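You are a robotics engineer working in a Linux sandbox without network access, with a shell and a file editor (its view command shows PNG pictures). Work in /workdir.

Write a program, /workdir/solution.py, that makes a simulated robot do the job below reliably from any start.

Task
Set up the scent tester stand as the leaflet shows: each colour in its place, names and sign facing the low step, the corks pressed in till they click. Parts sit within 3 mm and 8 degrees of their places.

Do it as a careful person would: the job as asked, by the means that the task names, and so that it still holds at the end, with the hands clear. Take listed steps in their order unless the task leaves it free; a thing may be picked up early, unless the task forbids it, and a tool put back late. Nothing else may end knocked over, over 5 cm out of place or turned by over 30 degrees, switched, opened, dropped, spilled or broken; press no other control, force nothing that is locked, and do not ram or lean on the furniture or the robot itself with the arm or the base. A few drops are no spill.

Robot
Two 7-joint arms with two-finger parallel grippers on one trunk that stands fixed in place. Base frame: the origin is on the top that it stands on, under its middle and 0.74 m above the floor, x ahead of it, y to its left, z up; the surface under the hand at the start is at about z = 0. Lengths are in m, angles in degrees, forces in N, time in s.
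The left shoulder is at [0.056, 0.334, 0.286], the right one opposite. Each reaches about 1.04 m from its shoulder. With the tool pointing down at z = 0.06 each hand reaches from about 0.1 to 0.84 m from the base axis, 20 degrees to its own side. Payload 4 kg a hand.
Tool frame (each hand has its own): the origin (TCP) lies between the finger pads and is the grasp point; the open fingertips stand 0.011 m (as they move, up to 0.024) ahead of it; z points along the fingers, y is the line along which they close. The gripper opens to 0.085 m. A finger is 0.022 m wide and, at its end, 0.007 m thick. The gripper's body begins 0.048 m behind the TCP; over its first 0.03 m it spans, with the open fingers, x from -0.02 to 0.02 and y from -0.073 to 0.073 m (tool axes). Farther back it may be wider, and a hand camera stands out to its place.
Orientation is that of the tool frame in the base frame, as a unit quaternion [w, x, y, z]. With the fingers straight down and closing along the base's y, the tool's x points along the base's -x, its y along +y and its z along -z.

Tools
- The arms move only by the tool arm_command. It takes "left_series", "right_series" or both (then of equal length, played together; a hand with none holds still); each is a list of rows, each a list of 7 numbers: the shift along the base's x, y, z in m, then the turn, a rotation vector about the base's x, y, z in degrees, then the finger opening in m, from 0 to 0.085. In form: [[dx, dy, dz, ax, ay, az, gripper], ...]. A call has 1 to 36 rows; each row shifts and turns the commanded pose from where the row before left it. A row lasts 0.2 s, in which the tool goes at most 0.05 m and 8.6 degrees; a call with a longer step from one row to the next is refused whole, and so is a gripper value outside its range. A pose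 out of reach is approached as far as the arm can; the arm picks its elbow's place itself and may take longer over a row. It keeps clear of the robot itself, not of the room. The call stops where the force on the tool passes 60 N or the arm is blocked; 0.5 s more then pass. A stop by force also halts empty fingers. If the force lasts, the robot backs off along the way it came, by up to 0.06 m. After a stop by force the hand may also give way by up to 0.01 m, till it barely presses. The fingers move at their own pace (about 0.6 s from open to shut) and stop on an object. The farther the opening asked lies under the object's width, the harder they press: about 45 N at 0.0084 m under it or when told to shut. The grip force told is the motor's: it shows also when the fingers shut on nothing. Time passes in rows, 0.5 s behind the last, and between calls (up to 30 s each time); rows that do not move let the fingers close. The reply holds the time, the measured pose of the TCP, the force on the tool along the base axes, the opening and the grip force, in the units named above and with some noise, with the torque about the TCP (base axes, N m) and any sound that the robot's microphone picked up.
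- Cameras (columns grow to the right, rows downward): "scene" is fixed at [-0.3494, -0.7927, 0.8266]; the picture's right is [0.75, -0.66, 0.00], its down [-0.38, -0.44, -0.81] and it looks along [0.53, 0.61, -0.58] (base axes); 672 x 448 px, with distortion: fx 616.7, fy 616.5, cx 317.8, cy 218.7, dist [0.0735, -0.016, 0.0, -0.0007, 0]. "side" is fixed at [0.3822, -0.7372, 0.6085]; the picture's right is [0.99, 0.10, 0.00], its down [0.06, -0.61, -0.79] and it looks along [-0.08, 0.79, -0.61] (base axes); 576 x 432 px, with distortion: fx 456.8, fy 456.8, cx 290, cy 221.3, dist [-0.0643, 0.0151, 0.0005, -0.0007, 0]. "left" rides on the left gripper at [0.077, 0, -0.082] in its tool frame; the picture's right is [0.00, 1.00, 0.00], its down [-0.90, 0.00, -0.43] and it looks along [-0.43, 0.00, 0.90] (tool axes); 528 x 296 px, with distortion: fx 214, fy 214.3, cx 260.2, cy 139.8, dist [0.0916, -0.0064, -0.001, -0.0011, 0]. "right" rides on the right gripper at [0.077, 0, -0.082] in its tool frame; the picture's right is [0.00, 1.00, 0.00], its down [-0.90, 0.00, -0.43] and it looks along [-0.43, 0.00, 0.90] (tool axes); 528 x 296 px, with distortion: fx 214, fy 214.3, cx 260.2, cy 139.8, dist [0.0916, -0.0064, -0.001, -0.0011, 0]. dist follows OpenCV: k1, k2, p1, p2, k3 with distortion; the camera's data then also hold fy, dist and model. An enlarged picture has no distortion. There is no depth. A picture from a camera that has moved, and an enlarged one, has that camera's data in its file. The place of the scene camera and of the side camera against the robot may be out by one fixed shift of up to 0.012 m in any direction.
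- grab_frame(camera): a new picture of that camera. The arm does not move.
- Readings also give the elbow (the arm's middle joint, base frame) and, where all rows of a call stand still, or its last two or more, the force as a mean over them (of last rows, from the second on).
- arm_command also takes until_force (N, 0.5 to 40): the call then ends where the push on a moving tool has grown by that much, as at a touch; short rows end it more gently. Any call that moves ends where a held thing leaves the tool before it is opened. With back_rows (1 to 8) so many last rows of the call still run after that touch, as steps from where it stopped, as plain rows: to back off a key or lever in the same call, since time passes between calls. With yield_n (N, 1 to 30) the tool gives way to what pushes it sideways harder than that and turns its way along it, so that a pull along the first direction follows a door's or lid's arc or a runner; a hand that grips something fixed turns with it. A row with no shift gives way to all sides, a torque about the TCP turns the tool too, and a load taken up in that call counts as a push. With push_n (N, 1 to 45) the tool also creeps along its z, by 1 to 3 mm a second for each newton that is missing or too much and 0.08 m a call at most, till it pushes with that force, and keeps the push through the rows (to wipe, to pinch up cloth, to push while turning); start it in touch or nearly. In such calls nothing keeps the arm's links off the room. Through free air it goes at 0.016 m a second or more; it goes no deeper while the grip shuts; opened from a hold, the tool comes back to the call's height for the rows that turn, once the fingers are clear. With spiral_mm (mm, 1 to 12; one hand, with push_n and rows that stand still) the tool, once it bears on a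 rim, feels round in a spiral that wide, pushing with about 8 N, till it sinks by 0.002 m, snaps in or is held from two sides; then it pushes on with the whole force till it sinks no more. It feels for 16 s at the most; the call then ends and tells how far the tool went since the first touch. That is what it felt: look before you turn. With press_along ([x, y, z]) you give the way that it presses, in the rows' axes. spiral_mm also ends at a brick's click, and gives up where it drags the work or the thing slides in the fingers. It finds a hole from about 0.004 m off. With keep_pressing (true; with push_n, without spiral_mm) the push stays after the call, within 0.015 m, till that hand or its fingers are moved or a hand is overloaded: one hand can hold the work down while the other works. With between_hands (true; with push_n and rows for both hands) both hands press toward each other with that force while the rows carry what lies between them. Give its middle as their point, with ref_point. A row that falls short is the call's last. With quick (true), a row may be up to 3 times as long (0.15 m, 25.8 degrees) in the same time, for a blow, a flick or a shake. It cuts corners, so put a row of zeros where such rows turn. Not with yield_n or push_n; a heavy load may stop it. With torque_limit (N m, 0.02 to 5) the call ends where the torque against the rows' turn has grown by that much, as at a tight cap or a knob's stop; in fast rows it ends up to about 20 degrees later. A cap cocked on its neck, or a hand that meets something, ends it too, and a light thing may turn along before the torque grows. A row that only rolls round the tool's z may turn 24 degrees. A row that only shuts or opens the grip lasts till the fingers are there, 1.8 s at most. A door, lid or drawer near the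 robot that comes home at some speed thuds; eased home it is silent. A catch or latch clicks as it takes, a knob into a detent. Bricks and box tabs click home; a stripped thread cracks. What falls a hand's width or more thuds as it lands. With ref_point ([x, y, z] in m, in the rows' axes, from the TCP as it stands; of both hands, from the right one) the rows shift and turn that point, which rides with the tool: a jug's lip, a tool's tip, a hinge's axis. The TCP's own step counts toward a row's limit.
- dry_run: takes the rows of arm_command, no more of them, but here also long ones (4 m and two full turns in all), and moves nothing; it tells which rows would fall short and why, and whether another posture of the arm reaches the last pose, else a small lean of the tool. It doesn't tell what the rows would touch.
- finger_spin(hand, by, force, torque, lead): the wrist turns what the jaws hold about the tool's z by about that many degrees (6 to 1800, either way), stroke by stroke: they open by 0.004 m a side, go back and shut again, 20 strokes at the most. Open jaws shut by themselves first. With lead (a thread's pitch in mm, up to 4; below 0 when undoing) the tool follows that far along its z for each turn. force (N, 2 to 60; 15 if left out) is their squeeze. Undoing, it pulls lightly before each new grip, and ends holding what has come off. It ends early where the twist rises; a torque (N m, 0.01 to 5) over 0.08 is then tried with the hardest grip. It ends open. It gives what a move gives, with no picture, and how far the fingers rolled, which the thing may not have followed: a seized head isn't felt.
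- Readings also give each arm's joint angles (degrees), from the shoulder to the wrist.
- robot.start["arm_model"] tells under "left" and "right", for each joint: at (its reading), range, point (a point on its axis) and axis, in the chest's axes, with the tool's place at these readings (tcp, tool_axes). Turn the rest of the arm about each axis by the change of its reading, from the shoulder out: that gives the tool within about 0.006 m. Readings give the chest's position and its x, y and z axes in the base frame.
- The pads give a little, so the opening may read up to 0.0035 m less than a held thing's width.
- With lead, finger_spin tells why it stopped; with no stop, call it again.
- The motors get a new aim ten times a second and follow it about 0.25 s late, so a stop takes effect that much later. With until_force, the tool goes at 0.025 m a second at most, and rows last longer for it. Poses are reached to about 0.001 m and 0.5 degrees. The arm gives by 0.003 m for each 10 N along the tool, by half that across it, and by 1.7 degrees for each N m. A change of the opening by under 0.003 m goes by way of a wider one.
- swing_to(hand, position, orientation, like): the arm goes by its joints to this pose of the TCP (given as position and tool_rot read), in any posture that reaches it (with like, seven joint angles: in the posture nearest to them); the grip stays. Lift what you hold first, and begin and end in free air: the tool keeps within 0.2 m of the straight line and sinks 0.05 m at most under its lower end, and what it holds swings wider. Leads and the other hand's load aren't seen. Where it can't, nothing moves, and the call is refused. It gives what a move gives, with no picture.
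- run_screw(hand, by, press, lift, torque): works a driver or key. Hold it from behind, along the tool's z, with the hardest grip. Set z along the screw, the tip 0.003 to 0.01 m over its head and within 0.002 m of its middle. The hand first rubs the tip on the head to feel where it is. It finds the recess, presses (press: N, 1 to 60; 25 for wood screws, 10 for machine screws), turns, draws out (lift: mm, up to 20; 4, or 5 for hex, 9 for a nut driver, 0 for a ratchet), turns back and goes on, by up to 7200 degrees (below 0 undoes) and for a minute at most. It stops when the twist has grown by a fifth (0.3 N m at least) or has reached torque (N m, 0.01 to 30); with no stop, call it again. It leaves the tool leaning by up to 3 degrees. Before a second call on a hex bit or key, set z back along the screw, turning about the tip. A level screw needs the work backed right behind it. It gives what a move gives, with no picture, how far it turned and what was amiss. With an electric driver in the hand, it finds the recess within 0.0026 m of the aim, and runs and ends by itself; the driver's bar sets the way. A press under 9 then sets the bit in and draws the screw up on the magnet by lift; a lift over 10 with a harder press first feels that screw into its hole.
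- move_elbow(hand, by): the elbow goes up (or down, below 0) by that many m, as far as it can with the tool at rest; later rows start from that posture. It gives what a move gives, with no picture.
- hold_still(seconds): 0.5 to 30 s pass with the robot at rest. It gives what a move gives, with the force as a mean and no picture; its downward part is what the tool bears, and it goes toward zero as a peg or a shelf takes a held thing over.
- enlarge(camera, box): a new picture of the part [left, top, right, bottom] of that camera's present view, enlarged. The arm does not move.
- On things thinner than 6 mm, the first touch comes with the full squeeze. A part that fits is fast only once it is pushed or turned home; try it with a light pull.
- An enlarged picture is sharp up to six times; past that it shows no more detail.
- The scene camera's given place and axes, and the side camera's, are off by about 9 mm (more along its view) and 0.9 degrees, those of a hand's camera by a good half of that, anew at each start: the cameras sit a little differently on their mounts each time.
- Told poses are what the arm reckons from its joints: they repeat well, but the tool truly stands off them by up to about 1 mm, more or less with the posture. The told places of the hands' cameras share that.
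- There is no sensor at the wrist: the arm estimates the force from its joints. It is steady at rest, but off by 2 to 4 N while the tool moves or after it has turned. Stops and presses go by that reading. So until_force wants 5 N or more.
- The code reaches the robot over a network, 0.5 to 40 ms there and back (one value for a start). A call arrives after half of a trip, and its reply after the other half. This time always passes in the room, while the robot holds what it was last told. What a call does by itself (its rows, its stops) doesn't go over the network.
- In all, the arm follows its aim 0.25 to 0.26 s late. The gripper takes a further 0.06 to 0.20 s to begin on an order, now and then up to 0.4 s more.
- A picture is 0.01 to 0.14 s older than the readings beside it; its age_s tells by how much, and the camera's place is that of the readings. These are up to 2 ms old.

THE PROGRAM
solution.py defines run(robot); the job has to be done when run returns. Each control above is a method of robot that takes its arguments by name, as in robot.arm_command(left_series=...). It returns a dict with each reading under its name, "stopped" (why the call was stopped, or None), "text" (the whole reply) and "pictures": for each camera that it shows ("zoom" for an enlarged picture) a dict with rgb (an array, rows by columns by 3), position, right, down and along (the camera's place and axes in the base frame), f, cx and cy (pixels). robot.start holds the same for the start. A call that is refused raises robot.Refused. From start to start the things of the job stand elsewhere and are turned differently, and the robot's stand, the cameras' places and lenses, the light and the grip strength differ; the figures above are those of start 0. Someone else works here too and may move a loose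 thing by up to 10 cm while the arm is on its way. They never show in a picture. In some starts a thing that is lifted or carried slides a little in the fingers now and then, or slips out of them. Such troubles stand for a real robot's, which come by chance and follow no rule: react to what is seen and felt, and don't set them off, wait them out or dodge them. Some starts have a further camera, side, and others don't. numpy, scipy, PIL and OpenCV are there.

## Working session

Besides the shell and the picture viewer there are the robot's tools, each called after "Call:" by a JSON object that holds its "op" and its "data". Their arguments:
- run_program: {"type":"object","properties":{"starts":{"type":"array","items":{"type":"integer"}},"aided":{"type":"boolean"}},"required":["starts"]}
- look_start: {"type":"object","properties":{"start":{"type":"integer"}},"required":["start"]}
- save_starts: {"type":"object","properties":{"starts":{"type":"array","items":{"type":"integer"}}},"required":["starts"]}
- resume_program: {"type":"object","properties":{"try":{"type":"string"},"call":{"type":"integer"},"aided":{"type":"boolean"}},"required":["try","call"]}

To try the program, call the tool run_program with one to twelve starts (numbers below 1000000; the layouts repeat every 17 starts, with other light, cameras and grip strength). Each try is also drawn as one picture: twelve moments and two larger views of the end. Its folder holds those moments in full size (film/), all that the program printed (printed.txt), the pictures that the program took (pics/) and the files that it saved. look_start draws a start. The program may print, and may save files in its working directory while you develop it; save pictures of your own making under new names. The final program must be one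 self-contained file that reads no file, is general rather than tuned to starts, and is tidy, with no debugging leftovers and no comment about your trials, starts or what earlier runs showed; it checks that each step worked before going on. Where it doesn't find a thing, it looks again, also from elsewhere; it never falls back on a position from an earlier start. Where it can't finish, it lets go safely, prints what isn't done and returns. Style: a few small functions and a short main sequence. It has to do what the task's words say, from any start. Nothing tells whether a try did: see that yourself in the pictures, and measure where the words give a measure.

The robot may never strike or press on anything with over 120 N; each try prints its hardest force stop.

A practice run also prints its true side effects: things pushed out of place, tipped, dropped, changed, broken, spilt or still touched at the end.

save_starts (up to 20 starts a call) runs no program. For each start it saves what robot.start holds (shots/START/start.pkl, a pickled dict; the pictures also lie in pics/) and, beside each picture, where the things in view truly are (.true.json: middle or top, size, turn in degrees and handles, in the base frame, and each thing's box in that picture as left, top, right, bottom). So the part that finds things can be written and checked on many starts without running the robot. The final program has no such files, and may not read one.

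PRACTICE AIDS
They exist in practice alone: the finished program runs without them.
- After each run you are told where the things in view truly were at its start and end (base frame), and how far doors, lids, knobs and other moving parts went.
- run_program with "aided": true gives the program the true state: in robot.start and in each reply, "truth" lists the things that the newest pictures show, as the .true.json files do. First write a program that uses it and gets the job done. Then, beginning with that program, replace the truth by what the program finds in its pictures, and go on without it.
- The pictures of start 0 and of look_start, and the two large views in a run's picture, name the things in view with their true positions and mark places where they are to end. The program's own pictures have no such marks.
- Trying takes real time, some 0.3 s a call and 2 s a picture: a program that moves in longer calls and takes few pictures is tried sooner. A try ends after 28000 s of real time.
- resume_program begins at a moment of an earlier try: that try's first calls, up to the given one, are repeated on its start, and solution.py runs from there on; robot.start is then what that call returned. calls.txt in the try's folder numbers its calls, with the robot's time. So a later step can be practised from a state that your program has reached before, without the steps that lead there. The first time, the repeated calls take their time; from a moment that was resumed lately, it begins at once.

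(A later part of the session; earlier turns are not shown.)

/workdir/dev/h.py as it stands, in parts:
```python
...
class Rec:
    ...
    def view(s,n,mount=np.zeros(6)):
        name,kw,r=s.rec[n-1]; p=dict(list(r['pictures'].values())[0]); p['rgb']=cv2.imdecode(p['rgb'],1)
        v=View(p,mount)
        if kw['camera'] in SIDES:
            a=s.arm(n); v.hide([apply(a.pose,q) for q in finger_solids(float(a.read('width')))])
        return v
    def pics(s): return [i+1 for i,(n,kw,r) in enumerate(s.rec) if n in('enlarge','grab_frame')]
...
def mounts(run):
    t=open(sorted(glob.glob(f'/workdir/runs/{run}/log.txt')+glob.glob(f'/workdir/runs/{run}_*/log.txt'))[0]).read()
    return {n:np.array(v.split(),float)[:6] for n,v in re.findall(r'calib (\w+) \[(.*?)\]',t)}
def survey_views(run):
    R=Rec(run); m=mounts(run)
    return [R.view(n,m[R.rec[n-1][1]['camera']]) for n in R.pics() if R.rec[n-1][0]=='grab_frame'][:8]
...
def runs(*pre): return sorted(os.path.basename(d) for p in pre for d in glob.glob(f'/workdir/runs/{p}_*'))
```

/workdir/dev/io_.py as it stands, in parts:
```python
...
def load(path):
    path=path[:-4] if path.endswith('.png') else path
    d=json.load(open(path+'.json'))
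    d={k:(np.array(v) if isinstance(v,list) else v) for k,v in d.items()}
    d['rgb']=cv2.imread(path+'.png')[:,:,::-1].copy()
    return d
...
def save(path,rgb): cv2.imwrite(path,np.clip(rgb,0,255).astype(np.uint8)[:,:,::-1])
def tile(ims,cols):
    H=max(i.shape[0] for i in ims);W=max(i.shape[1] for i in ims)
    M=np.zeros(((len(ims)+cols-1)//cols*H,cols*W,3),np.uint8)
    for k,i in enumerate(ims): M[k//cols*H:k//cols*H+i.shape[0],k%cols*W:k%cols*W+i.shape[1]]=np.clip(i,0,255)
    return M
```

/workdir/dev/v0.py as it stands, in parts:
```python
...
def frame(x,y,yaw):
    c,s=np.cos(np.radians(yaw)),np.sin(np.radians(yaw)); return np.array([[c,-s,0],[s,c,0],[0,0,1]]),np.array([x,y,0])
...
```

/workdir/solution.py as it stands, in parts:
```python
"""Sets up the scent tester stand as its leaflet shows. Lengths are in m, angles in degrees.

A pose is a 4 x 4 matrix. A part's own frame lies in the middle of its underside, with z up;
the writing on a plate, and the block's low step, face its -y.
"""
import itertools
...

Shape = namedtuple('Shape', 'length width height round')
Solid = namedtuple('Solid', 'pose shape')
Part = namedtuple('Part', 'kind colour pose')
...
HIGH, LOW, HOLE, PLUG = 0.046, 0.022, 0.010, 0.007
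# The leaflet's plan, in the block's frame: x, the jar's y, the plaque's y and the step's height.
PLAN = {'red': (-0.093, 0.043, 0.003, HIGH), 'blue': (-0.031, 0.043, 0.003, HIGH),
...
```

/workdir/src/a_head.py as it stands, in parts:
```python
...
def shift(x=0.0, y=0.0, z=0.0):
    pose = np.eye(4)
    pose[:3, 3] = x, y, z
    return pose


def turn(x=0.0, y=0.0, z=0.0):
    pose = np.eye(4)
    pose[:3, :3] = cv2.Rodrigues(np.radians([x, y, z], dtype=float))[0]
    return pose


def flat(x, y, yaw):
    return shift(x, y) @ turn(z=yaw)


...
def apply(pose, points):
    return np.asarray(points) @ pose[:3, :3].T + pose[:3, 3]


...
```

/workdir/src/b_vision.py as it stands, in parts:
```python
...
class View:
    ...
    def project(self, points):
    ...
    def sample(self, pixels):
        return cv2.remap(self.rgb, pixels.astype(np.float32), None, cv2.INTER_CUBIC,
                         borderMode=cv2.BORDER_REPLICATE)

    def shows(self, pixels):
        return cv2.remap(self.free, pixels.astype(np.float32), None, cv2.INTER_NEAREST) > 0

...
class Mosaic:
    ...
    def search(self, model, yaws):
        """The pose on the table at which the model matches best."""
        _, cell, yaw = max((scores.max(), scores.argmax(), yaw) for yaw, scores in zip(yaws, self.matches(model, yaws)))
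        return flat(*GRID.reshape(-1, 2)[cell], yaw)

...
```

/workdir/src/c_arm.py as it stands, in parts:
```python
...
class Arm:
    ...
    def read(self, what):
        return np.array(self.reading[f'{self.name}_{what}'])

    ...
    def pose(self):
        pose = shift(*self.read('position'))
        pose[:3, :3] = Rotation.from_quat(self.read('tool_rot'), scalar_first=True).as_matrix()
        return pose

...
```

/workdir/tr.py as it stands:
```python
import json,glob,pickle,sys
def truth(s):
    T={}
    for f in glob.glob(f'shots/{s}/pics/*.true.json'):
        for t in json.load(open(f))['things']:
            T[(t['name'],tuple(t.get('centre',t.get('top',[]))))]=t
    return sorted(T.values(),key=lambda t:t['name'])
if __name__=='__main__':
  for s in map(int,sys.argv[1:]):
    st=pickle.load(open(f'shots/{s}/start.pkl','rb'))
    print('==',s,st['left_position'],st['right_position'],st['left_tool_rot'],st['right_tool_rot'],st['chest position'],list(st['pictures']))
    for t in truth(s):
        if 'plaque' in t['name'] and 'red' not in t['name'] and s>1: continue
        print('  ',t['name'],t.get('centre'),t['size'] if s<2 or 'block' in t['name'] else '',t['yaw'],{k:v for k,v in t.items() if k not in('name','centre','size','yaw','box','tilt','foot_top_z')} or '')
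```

View /workdir/runs/012_start0/film.png

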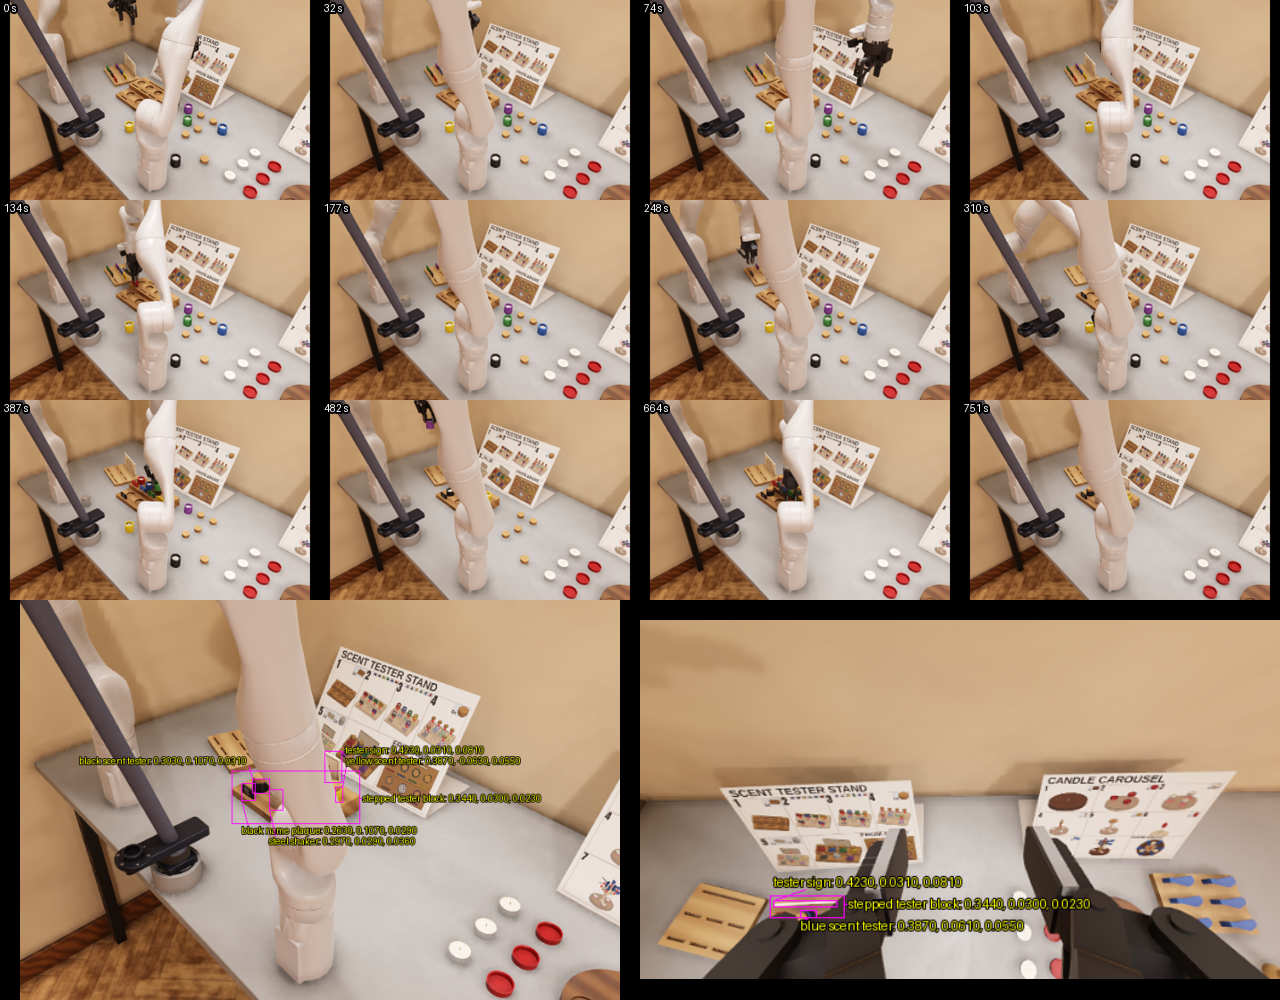

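```bash
cd /workdir; cat > /tmp/m.py <<'E'
exec(open('dev/h.py').read())
R=Rec('012_start0'); m=mounts('012_start0')
ps=R.pics(); print(ps)
ims=[R.view(n).rgb for n in ps if 56<=n<=100 or 330<n<380 or n>560][:20]
print([ (n,R.view(n).rgb.shape) for n in ps if 56<=n<=100 or 330<n<380 or n>560][:20])
save('/tmp/a.png',tile([cv2.resize(i,(440,247)) for i in ims],4))
E
python3 /tmp/m.py
```

```text
[7, 10, 13, 16, 19, 22, 25, 28, 34, 37, 40, 43, 46, 49, 52, 55, 59, 65, 69, 75, 82, 88, 93, 99, 104, 110, 115, 121, 126, 132, 137, 143, 148, 154, 158, 164, 169, 175, 180, 186, 190, 196, 200, 206, 213, 219, 223, 229, 233, 239, 243, 249, 253, 259, 264, 270, 278, 284, 290, 296, 301, 307, 312, 318, 322, 328, 332, 338, 342, 348, 352, 358, 362, 368, 372, 378, 382, 388, 392, 398, 405, 411, 416, 422, 427, 433, 438, 444, 451, 457, 461, 467, 475, 481, 486, 492]
[(59, (296, 528, 3)), (65, (296, 528, 3)), (69, (296, 528, 3)), (75, (296, 528, 3)), (82, (296, 528, 3)), (88, (296, 528, 3)), (93, (296, 528, 3)), (99, (296, 528, 3)), (332, (296, 528, 3)), (338, (296, 528, 3)), (342, (296, 528, 3)), (348, (296, 528, 3)), (352, (296, 528, 3)), (358, (296, 528, 3)), (362, (296, 528, 3)), (368, (296, 528, 3)), (372, (296, 528, 3)), (378, (296, 528, 3))]
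```

View /tmp/a.png

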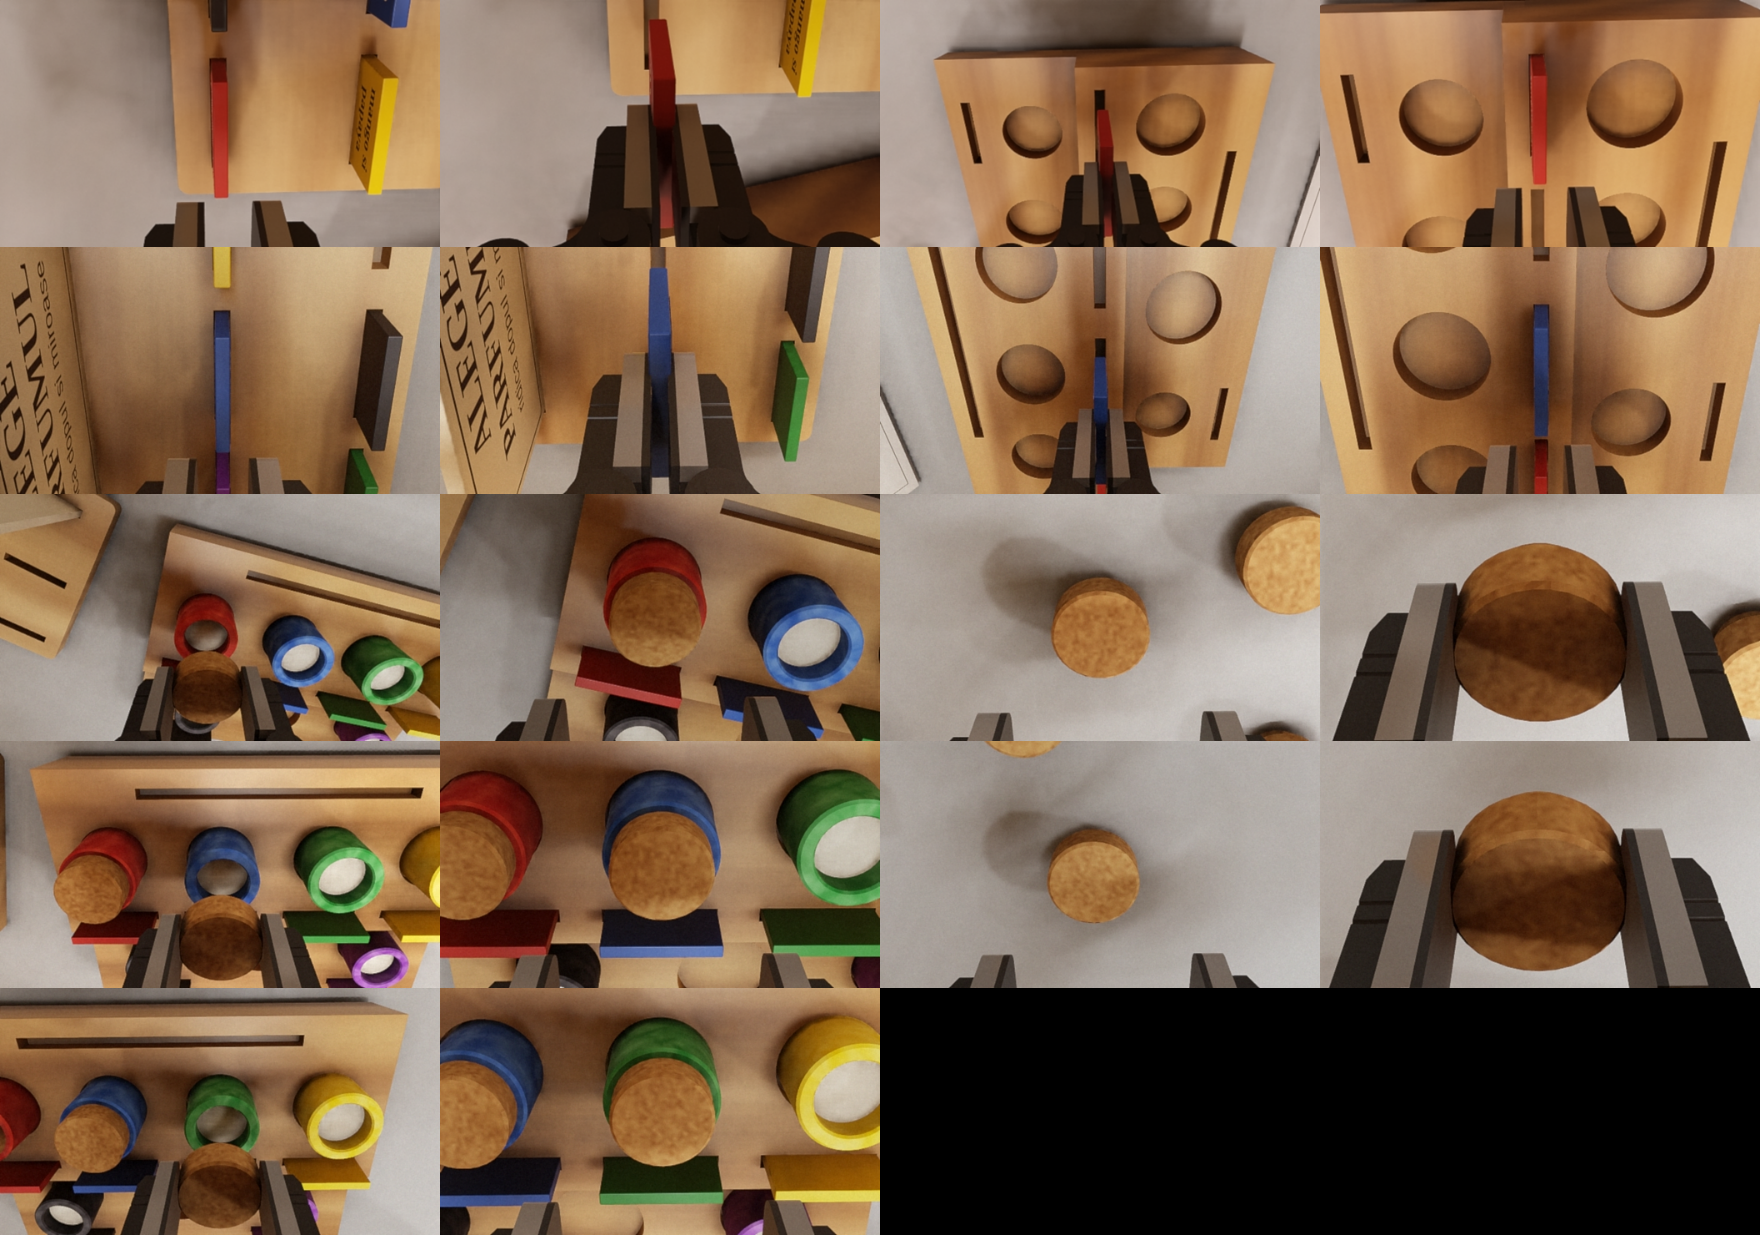

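```bash
cd /workdir; cat > /tmp/m.py <<'E'
exec(open('dev/h.py').read())
ims=[]
for run in runs('011','012'):
    t=open(f'runs/{run}/log.txt').read()
    l=np.array(re.search(r'leaflet \[(.*?)\]',t).group(1).split(),float)
    P=flat(l[0]/1000,l[1]/1000,l[2])@shift(z=.002)@turn(x=-30)
    x,z=np.meshgrid(np.arange(0.04,0.21,0.0005),np.arange(0.14,0,-0.0005))
    pts=apply(P,np.stack([x,0*x,z],-1))
    best=None
    for v in survey_views(run):
        px=v.project(pts); s=v.shows(px).mean()/np.linalg.norm(v.pose[:3,3]-pts.mean((0,1)))
        if best is None or s>best[0]: best=s,v.sample(px)
    ims.append(best[1])
save('/tmp/a.png',tile(ims,4))
E
python3 /tmp/m.py
```

```text
(no output)
```

View /tmp/a.png

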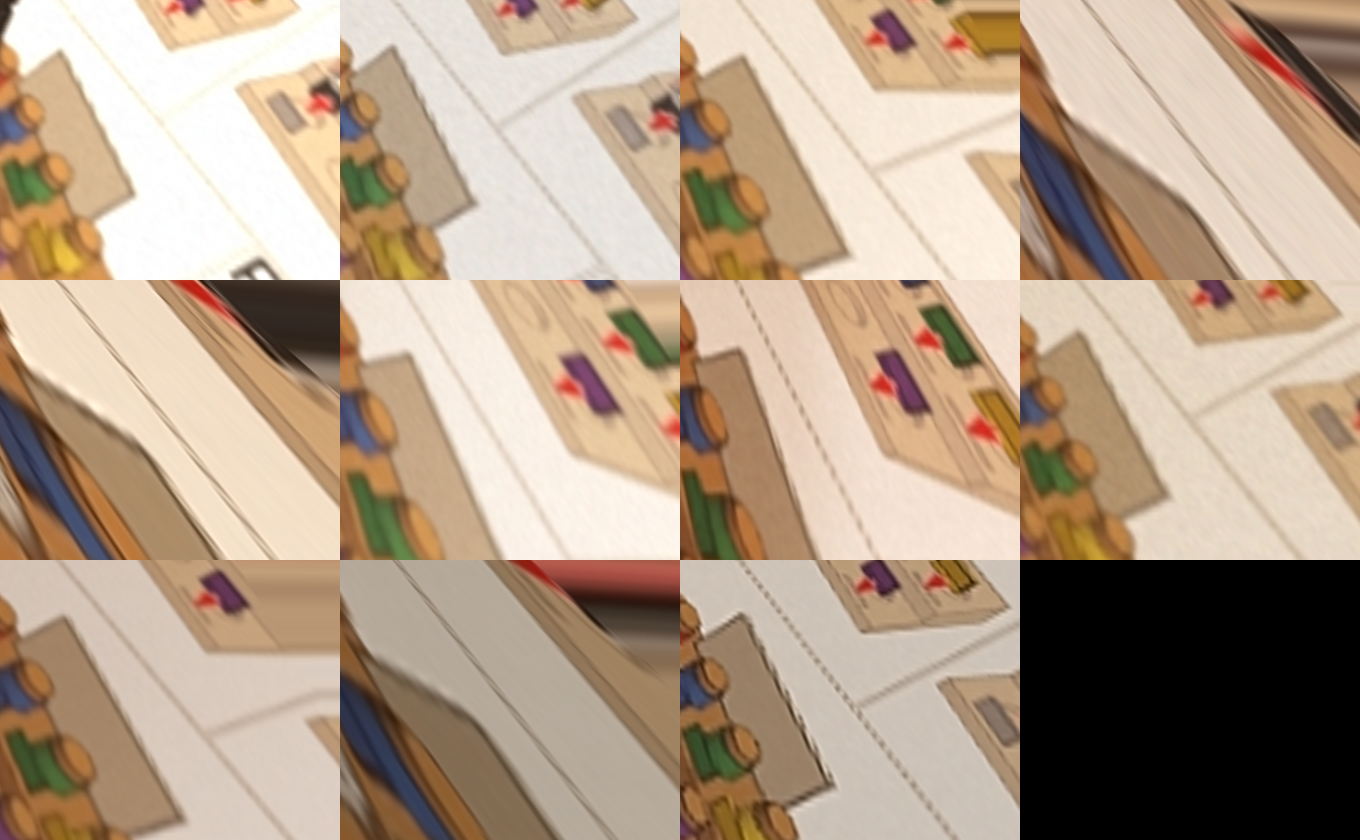

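```bash
cd /workdir; sed -i 's/,l\[2\])@/,l[3])@/' /tmp/m.py; python3 /tmp/m.py
```

```text
(no output)
```

View /tmp/a.png

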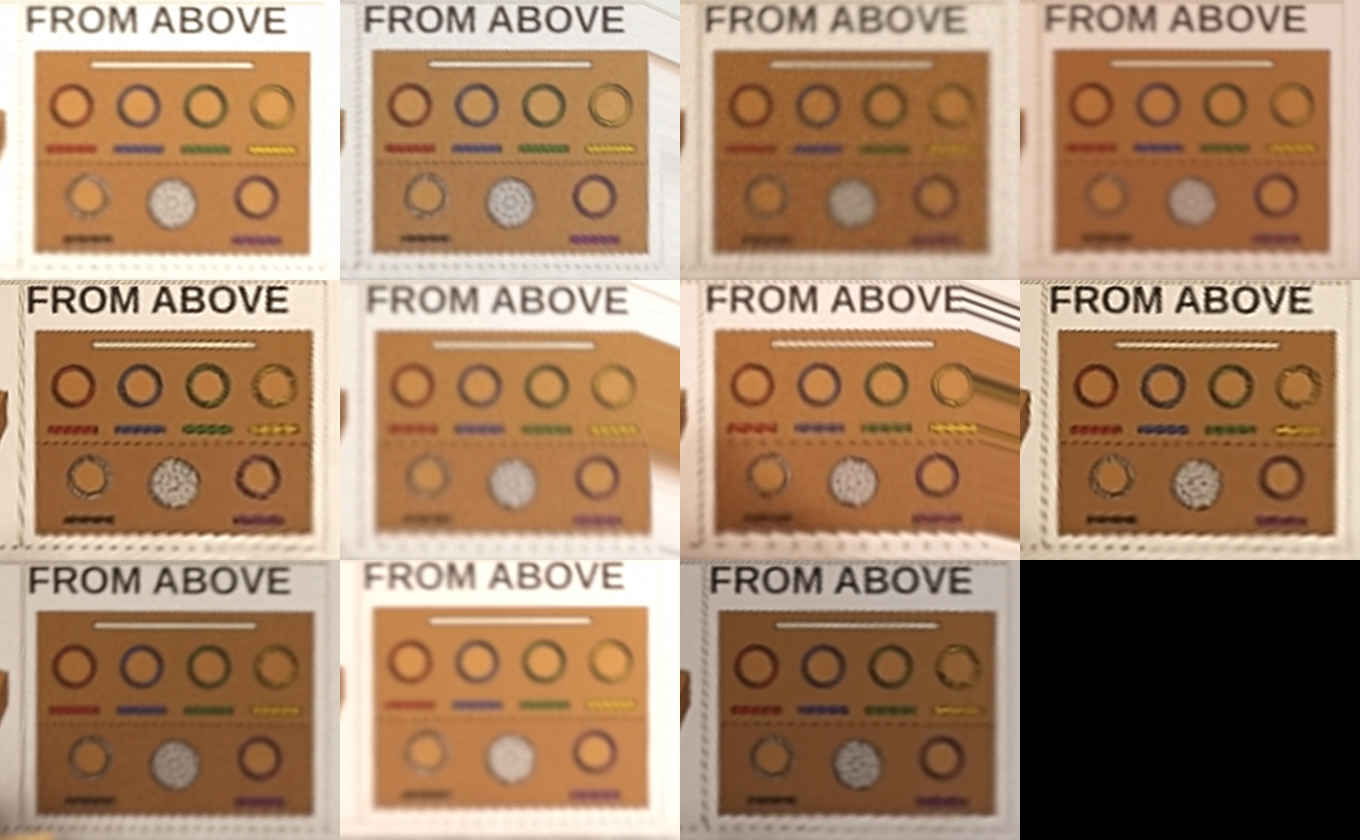

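```bash
cd /workdir; mkdir -p dev/old; cp src/*.py dev/h.py dev/tail.py dev/old/; cat > src/a_head.py <<'E'
"""Sets up the scent tester stand as its leaflet shows. Lengths are in m, angles in degrees.

A pose is a 4 x 4 matrix. A part's own frame lies in its middle, with z up; that of the block
and of the rack lies on the table. The writing on a plate, and the block's low step, face -y.
"""
import itertools
import re
from collections import namedtuple
from dataclasses import dataclass

import cv2
import numpy as np
from numpy.linalg import inv, norm
from scipy import fft, ndimage
from scipy.optimize import least_squares, linear_sum_assignment
from scipy.spatial.transform import Rotation

# ---------------------------------------------------------------- geometry

UP = np.array([0.0, 0.0, 1.0])
Shape = namedtuple('Shape', 'length width height round')
Solid = namedtuple('Solid', 'pose shape')


def shift(x=0.0, y=0.0, z=0.0):
    pose = np.eye(4)
    pose[:3, 3] = x, y, z
    return pose


def turn(x=0.0, y=0.0, z=0.0):
    pose = np.eye(4)
    pose[:3, :3] = cv2.Rodrigues(np.radians([x, y, z], dtype=float))[0]
    return pose


def nudge(steps):
    """Changes of pose, each given as three shifts in mm and a rotation vector."""
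    steps = np.asarray(steps, float)
    poses = np.zeros(steps.shape[:-1] + (4, 4))
    poses[..., :3, :3] = Rotation.from_rotvec(steps[..., 3:], degrees=True).as_matrix()
    poses[..., :3, 3], poses[..., 3, 3] = steps[..., :3] / 1000, 1
    return poses


def raised(pose, dz):
    return shift(z=dz) @ pose


def apply(pose, points):
    return np.asarray(points) @ pose[:3, :3].T + pose[:3, 3]


def wrap(angle):
    return (angle + 180) % 360 - 180


def heading(vector):
    return np.degrees(np.arctan2(vector[1], vector[0]))


def angle(a, b):
    return np.degrees(np.arccos(np.clip(a[:3] @ b[:3], -1, 1)))


def gap(a, b):
    return norm(a[:3, 3] - b[:3, 3])


def corners(xs, ys, zs):
    return np.array(list(itertools.product(xs, ys, zs)), float)


def standing(base, length, width, height, is_round=False):
    return Solid(base @ shift(z=height / 2), Shape(length, width, height, is_round))


def hull(solid):
    """Points that span a box or a cylinder."""
    half = np.array(solid.shape[:3]) / 2
    if solid.shape.round:
        return apply(solid.pose, np.vstack([ring(half[0], z, count=12)[:, 0] for z in (-half[2], half[2])]))
    return apply(solid.pose, corners(*zip(-half, half)))


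def distances(points, solids, most=0.03):
    """Each point's distance to the nearest of the solids, up to `most`; below 0 inside one."""
    least, middle = np.full(len(points), most), points.mean(axis=0)
    span = norm(points - middle, axis=1).max()
    for pose, shape in solids:
        if norm(pose[:3, 3] - middle) < span + most + norm(shape[:3]) / 2:
            out = np.abs((points - pose[:3, 3]) @ pose[:3, :3]).T
            if shape.round:
                out[0], out[1] = np.hypot(out[0], out[1]), 0
            out -= np.array(shape[:3])[:, None] / 2
            least = np.minimum(least, norm(np.maximum(out, 0), axis=0) + np.minimum(out.max(axis=0), 0))
    return least


# ---------------------------------------------------------------- edge models


def edges(points, along, faces=(UP, UP), rim=0, smooth=0):
    """An edge model. For each point it holds the place, the edge's direction, the normals of the
    two faces that meet there, and whether it is a hole's rim or lies on a smooth wall."""
    return np.stack(np.broadcast_arrays(points, along, *faces, (rim, smooth, 0.0)), axis=1)


def ring(radius, z, x=0.0, y=0.0, count=32, slopes=(90, 90), rim=0):
    a = (np.arange(count) + 0.5) * 2 * np.pi / count
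    out = np.column_stack([np.cos(a), np.sin(a), 0 * a])
    faces = [np.cos(slope) * out + np.sin(slope) * UP for slope in np.radians(slopes)]
    return edges(radius * out + (x, y, z), np.cross(UP, out), faces, rim)


def line(a, b, spacing=0.01, **options):
    way = np.subtract(b, a)
    shares = np.linspace(0, 1, max(3, round(norm(way) / spacing) + 1))[1:-1, None]
    return edges(a + shares * way, way / norm(way), **options)


def rectangle(width, depth, z, x=0.0, y=0.0, spacing=0.005, rim=0):
    ends = [(x + i * width / 2, y + j * depth / 2, z) for i, j in ((1, -1), (1, 1), (-1, 1), (-1, -1))]
    return np.vstack([line(ends[k - 1], ends[k], spacing, rim=rim) for k in range(4)])


def placed(pose, model):
    moved = model.copy()
    moved[:, :4] = (model[:, :4].reshape(-1, 3) @ pose[:3, :3].T).reshape(-1, 4, 3)
    moved[:, 0] += pose[:3, 3]
    return moved


def visible(model, eyes):
    """Which edge points show from each eye, given in the model's frame."""
    one, other = (eyes @ model[:, k].T > np.sum(model[:, 0] * model[:, k], axis=1) for k in (2, 3))
    return np.where(model[:, 4, 1] > 0, one ^ other, one | other)


def part_edges(kind, spacing):
    half = np.array(SHAPES[kind][:3]) / 2
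    if not SHAPES[kind].round:
        return np.vstack([line((a + b - along) * half, (a + b + along) * half, spacing / (1 + 1.5 * along[1]), faces=(a, b))
                          for along, u, v in (np.roll(np.eye(3), k, axis=0) for k in range(3))
                          for a, b in itertools.product((u, -u), (v, -v))])
    count = round(2 * np.pi * half[0] / spacing)
    (radius, top, _), (_, bottom, _) = RINGS[kind][:2]
    wall = line((radius, 0, bottom), (radius, 0, top), spacing, smooth=1,
                faces=[turn(z=side * 180 / count)[:3, 0] for side in (1, -1)])
    return np.vstack([ring(r, z, count=count, slopes=slopes) for r, z, slopes in RINGS[kind]]
                     + [placed(turn(z=360 * k / count), wall) for k in range(count)])


# ---------------------------------------------------------------- the kit

SHAPES = {'plaque': Shape(0.044, 0.005, 0.034, False), 'sign': Shape(0.150, 0.005, 0.090, False),
          'jar': Shape(0.038, 0.038, 0.038, True), 'cork': Shape(0.032, 0.032, 0.019, True),
          'shaker': Shape(0.044, 0.044, 0.048, True)}
# A round part's edges, the wall's two ends first: radius, height and the slopes of the faces' normals.
RINGS = {'jar': [(0.019, 0.0188, (90, 0)), (0.0188, -0.0178, (-90, 0)), (0.0133, 0.019, (90, 90))],
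         'cork': [(0.0159, 0.0093, (90, 0)), (0.0158, -0.0021, (-90, 0)), (0.0125, -0.0095, (-90, -35))],
         'shaker': [(0.022, 0.0202, (90, 0)), (0.022, -0.0234, (-90, 0)), (0.019, 0.024, (90, 90))]}
FINE = {kind: part_edges(kind, 0.002) for kind in SHAPES}
COARSE = {kind: part_edges(kind, 0.012 if kind == 'sign' else 0.006) for kind in SHAPES}
HUES = {'red': 4, 'tan': 37, 'yellow': 55, 'green': 118, 'blue': 225, 'purple': 278}
HIGH, LOW, HOLE, PLUG = 0.046, 0.022, 0.010, 0.007
# The leaflet's plan, in the block's frame: x, the jar's y, the plaque's y and the step's height.
PLAN = {'red': (-0.093, 0.043, 0.003, HIGH), 'blue': (-0.031, 0.043, 0.003, HIGH),
        'green': (0.031, 0.043, 0.003, HIGH), 'yellow': (0.093, 0.043, 0.003, HIGH),
        'black': (-0.078, -0.041, -0.081, LOW), 'purple': (0.078, -0.041, -0.081, LOW)}
SIGN_Y, SHAKER_Y = 0.081, -0.047


def resting(kind, x, y, z):
    return shift(x, y, z + SHAPES[kind].height / 2)


# Each part's seat on the block, in the order of the leaflet's steps.
SEATS = {**{('plaque', colour): resting('plaque', x, y, z - HOLE) for colour, (x, _, y, z) in PLAN.items()},
         **{('jar', colour): resting('jar', x, y, z - HOLE) for colour, (x, y, _, z) in PLAN.items()},
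         **{('cork', colour): resting('cork', x, y, z - HOLE + SHAPES['jar'].height - PLUG)
            for colour, (x, y, _, z) in PLAN.items()},
         ('sign', 'tan'): resting('sign', 0, SIGN_Y, HIGH - HOLE),
         ('shaker', 'grey'): resting('shaker', 0, SHAKER_Y, LOW - HOLE)}
RACK_SLOTS = [resting('plaque', x, y, 0.006) for y in (-0.055, 0.0) for x in (0.06, 0.0, -0.06)]
RACK_SIGN = resting('sign', 0, 0.055, 0.006)

BLOCK_SOLIDS = [standing(shift(), 0.256, 0.188, LOW), standing(shift(y=0.042), 0.256, 0.104, HIGH)]
RACK_SOLIDS = [standing(shift(), 0.188, 0.143, 0.018)]
# The leaflet, the next kit's leaflet, the wall behind them and the wall on the left.
LEAFLET_SOLIDS = [standing(shift(x) @ turn(x=-30) @ shift(y=0.085), 0.42, 0.17, 0.3) for x in (0, 0.76)] + [
    standing(shift(y=0.285), 2, 0.2, 1), standing(shift(-0.69), 0.2, 2, 1)]

BLOCK_EDGES = np.vstack(
    [ring(0.0196, z, x, y, 24, rim=1) for x, y, _, z in PLAN.values()]
    + [rectangle(0.0452, 0.0059, z, x, y, rim=1) for x, _, y, z in PLAN.values()]
    + [ring(0.0226, LOW, 0, SHAKER_Y, 24, rim=1), rectangle(0.1512, 0.0059, HIGH, 0, SIGN_Y, 0.008, rim=1),
       rectangle(0.256, 0.104, HIGH, 0, 0.042, 0.01), line((-0.128, -0.094, LOW), (0.128, -0.094, LOW))]
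    + [line((x, -0.094, LOW), (x, -0.01, LOW)) for x in (-0.128, 0.128)])
RACK_EDGES = rectangle(0.188, 0.143, 0.018, spacing=0.005)
FULL_RACK_EDGES = np.vstack([RACK_EDGES[::2], placed(RACK_SIGN, rectangle(0.15, 0.005, 0.045, spacing=0.01))]
                            + [placed(slot, rectangle(0.044, 0.005, 0.017, spacing=0.008)) for slot in RACK_SLOTS])
LEAFLET_LINES = placed(shift(z=0.002) @ turn(x=-30), np.vstack([line((a, 0, z), (b, 0, z)) for a, b, z in (
    (-0.21, 0.21, 0), (0.057, 0.196, 0.0125), (0.057, 0.196, 0.114), (-0.2, 0.2, 0.138))]))
LEAFLET_EDGES = np.vstack([LEAFLET_LINES] + [line((x, 0, 0.002), (x, 0.15, 0.262)) for x in (-0.21, 0.21)])
E
cat > /tmp/m.py <<'E'
import pickle,numpy as np,glob
from scipy.spatial.transform import Rotation
exec(open('src/a_head.py').read())
CAMERA = shift(0.077, 0, -0.082) @ turn(y=-25.5) @ turn(z=90)
np.set_printoptions(precision=2,suppress=True,linewidth=200)
for run in ['012_start0','012_start15','012_start4']:
  start,rec=pickle.load(open(f'runs/{run}/rec.pkl','rb'))
  last=start;k=0
  for name,kw,r in rec:
    if isinstance(r,dict) and 'left_position' in r: last=r
    if name in('enlarge','grab_frame'):
        p=list(r['pictures'].values())[0]; h=kw['camera']
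        T=shift(*last[h+'_position']); T[:3,:3]=Rotation.from_quat(last[h+'_tool_rot'],scalar_first=True).as_matrix()
        C=shift(*p['position']); C[:3,:3]=np.column_stack([p['right'],p['down'],p['along']])
        D=inv(T@CAMERA)@C; k+=1
        if k%12==1: print(run,name,h,D[:3,3]*1000,Rotation.from_matrix(D[:3,:3]).as_rotvec(degrees=True),p['f'],p['cx'],p['cy'],last[h+'_tool_rot'])
E
python3 /tmp/m.py
```

```text
012_start0 grab_frame left [-0.95 -0.48  0.76] [ 0.06  0.1  -0.06] 214.0 260.2 139.8 [0.001, 0.708, -0.706, -0.001]
012_start0 enlarge right [-0.31  0.87  1.02] [ 0.02 -0.03 -0.08] 275.1 303.3 172.5 [-0.001, 0.329, 0.944, 0.0]
012_start0 enlarge left [-1.25 -0.49  1.04] [ 0.06  0.22 -0.08] 602.4 265.4 144.5 [-0.002, -0.6, 0.8, 0.001]
012_start0 enlarge left [-0.72 -0.34  1.06] [0.11 0.08 0.02] 602.4 264.0 144.5 [0.0, -0.602, 0.799, 0.001]
012_start0 enlarge right [ 0.46 -1.07  0.54] [-0.1   0.07 -0.02] 613.9 250.5 155.8 [0.001, 1.0, 0.0, -0.001]
012_start0 enlarge left [-0.17 -0.95  0.73] [-0.04  0.09 -0.05] 495.8 267.1 137.2 [-0.002, 0.966, -0.259, -0.001]
012_start0 enlarge left [-0.25 -1.15  1.08] [-0.13  0.17  0.04] 591.3 266.6 141.9 [-0.002, 0.966, -0.257, 0.001]
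012_start0 enlarge right [-0.02 -1.48  0.17] [-0.13  0.09 -0.02] 588.1 256.3 208.0 [-0.026, 0.961, -0.258, -0.1]
012_start15 grab_frame left [-0.68  0.03  1.79] [ 0.05  0.04 -0.04] 214.0 260.2 139.8 [0.0, 0.708, -0.706, 0.0]
012_start15 enlarge right [0.98 0.81 1.46] [ 0.05 -0.07  0.01] 274.4 313.2 171.8 [0.0, 0.212, 0.977, -0.001]
012_start15 enlarge left [ 0.68 -1.67  1.  ] [-0.11 -0.03 -0.  ] 602.9 252.1 175.0 [-0.001, 0.777, 0.629, 0.001]
012_start15 enlarge left [ 0.47 -1.3   0.44] [-0.08 -0.01  0.01] 567.4 252.8 263.8 [0.122, 0.763, 0.618, -0.147]
012_start15 grab_frame right [ 1.63 -0.62  0.6 ] [-0.01 -0.07  0.02] 214.0 260.2 139.8 [0.001, 0.707, 0.707, 0.001]
012_start15 enlarge left [-0.84 -0.16  1.34] [0.04 0.06 0.07] 537.3 245.1 165.9 [0.0, 0.794, -0.608, -0.001]
012_start15 grab_frame left [-0.7   0.08  1.7 ] [0.04 0.05 0.09] 214.0 260.2 139.8 [0.0, 0.707, -0.707, 0.0]
012_start15 enlarge right [ 1.26 -0.2   0.96] [ 0.02 -0.01 -0.05] 525.9 259.4 202.6 [0.084, 0.606, 0.788, -0.065]
012_start15 enlarge right [ 1.24 -0.86  0.6 ] [-0.1  -0.03  0.1 ] 632.0 279.7 169.1 [0.001, 0.793, 0.609, 0.0]
012_start15 enlarge right [1.38 0.18 0.84] [ 0.03  0.03 -0.04] 581.0 265.4 165.9 [-0.002, 0.501, 0.865, -0.001]
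012_start15 grab_frame right [ 1.19 -0.77  0.73] [-0.02 -0.01  0.01] 214.0 260.2 139.8 [0.001, 0.698, 0.716, 0.0]
012_start4 grab_frame left [ 1.19 -0.25  1.21] [ 0.03 -0.    0.01] 214.0 260.2 139.8 [0.0, -0.707, 0.708, 0.0]
012_start4 enlarge right [ 0.44 -1.5   0.39] [-0.04  0.04 -0.06] 275.4 314.0 172.5 [0.0, 0.318, 0.948, -0.002]
012_start4 enlarge left [-0.91 -1.    1.18] [ 0.04  0.05 -0.05] 581.4 262.8 182.0 [0.0, 0.674, 0.739, -0.001]
012_start4 enlarge left [-1.01 -1.01  0.84] [0.1  0.11 0.04] 581.4 262.8 182.0 [0.0, 0.674, 0.738, -0.003]
012_start4 enlarge right [-1.01  0.28  1.02] [ 0.01 -0.03 -0.05] 613.4 254.5 136.1 [-0.001, 1.0, 0.001, 0.0]
012_start4 enlarge left [-0.06  0.52  1.75] [ 0.08 -0.1  -0.03] 474.8 268.0 167.9 [0.0, 0.966, -0.259, -0.001]
012_start4 grab_frame right [-0.92 -1.5   0.53] [ 0.03  0.11 -0.07] 214.0 260.2 139.8 [-0.001, 0.708, 0.706, 0.001]
012_start4 enlarge right [-0.69 -1.4   0.57] [ 0.03  0.   -0.04] 795.7 248.0 -30.4 [-0.001, 0.706, 0.708, 0.0]
012_start4 enlarge right [-0.75 -1.33  0.7 ] [ 0.09 -0.02  0.05] 803.8 249.7 -30.4 [-0.001, 0.708, 0.706, -0.001]
012_start4 grab_frame left [-0.83 -0.59  0.73] [0.   0.04 0.03] 214.0 260.2 139.8 [-0.001, 0.673, 0.74, -0.001]
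012_start4 grab_frame right [-0.59  0.47  1.54] [ 0.01 -0.09 -0.09] 214.0 260.2 139.8 [0.002, 0.993, -0.122, -0.001]
```

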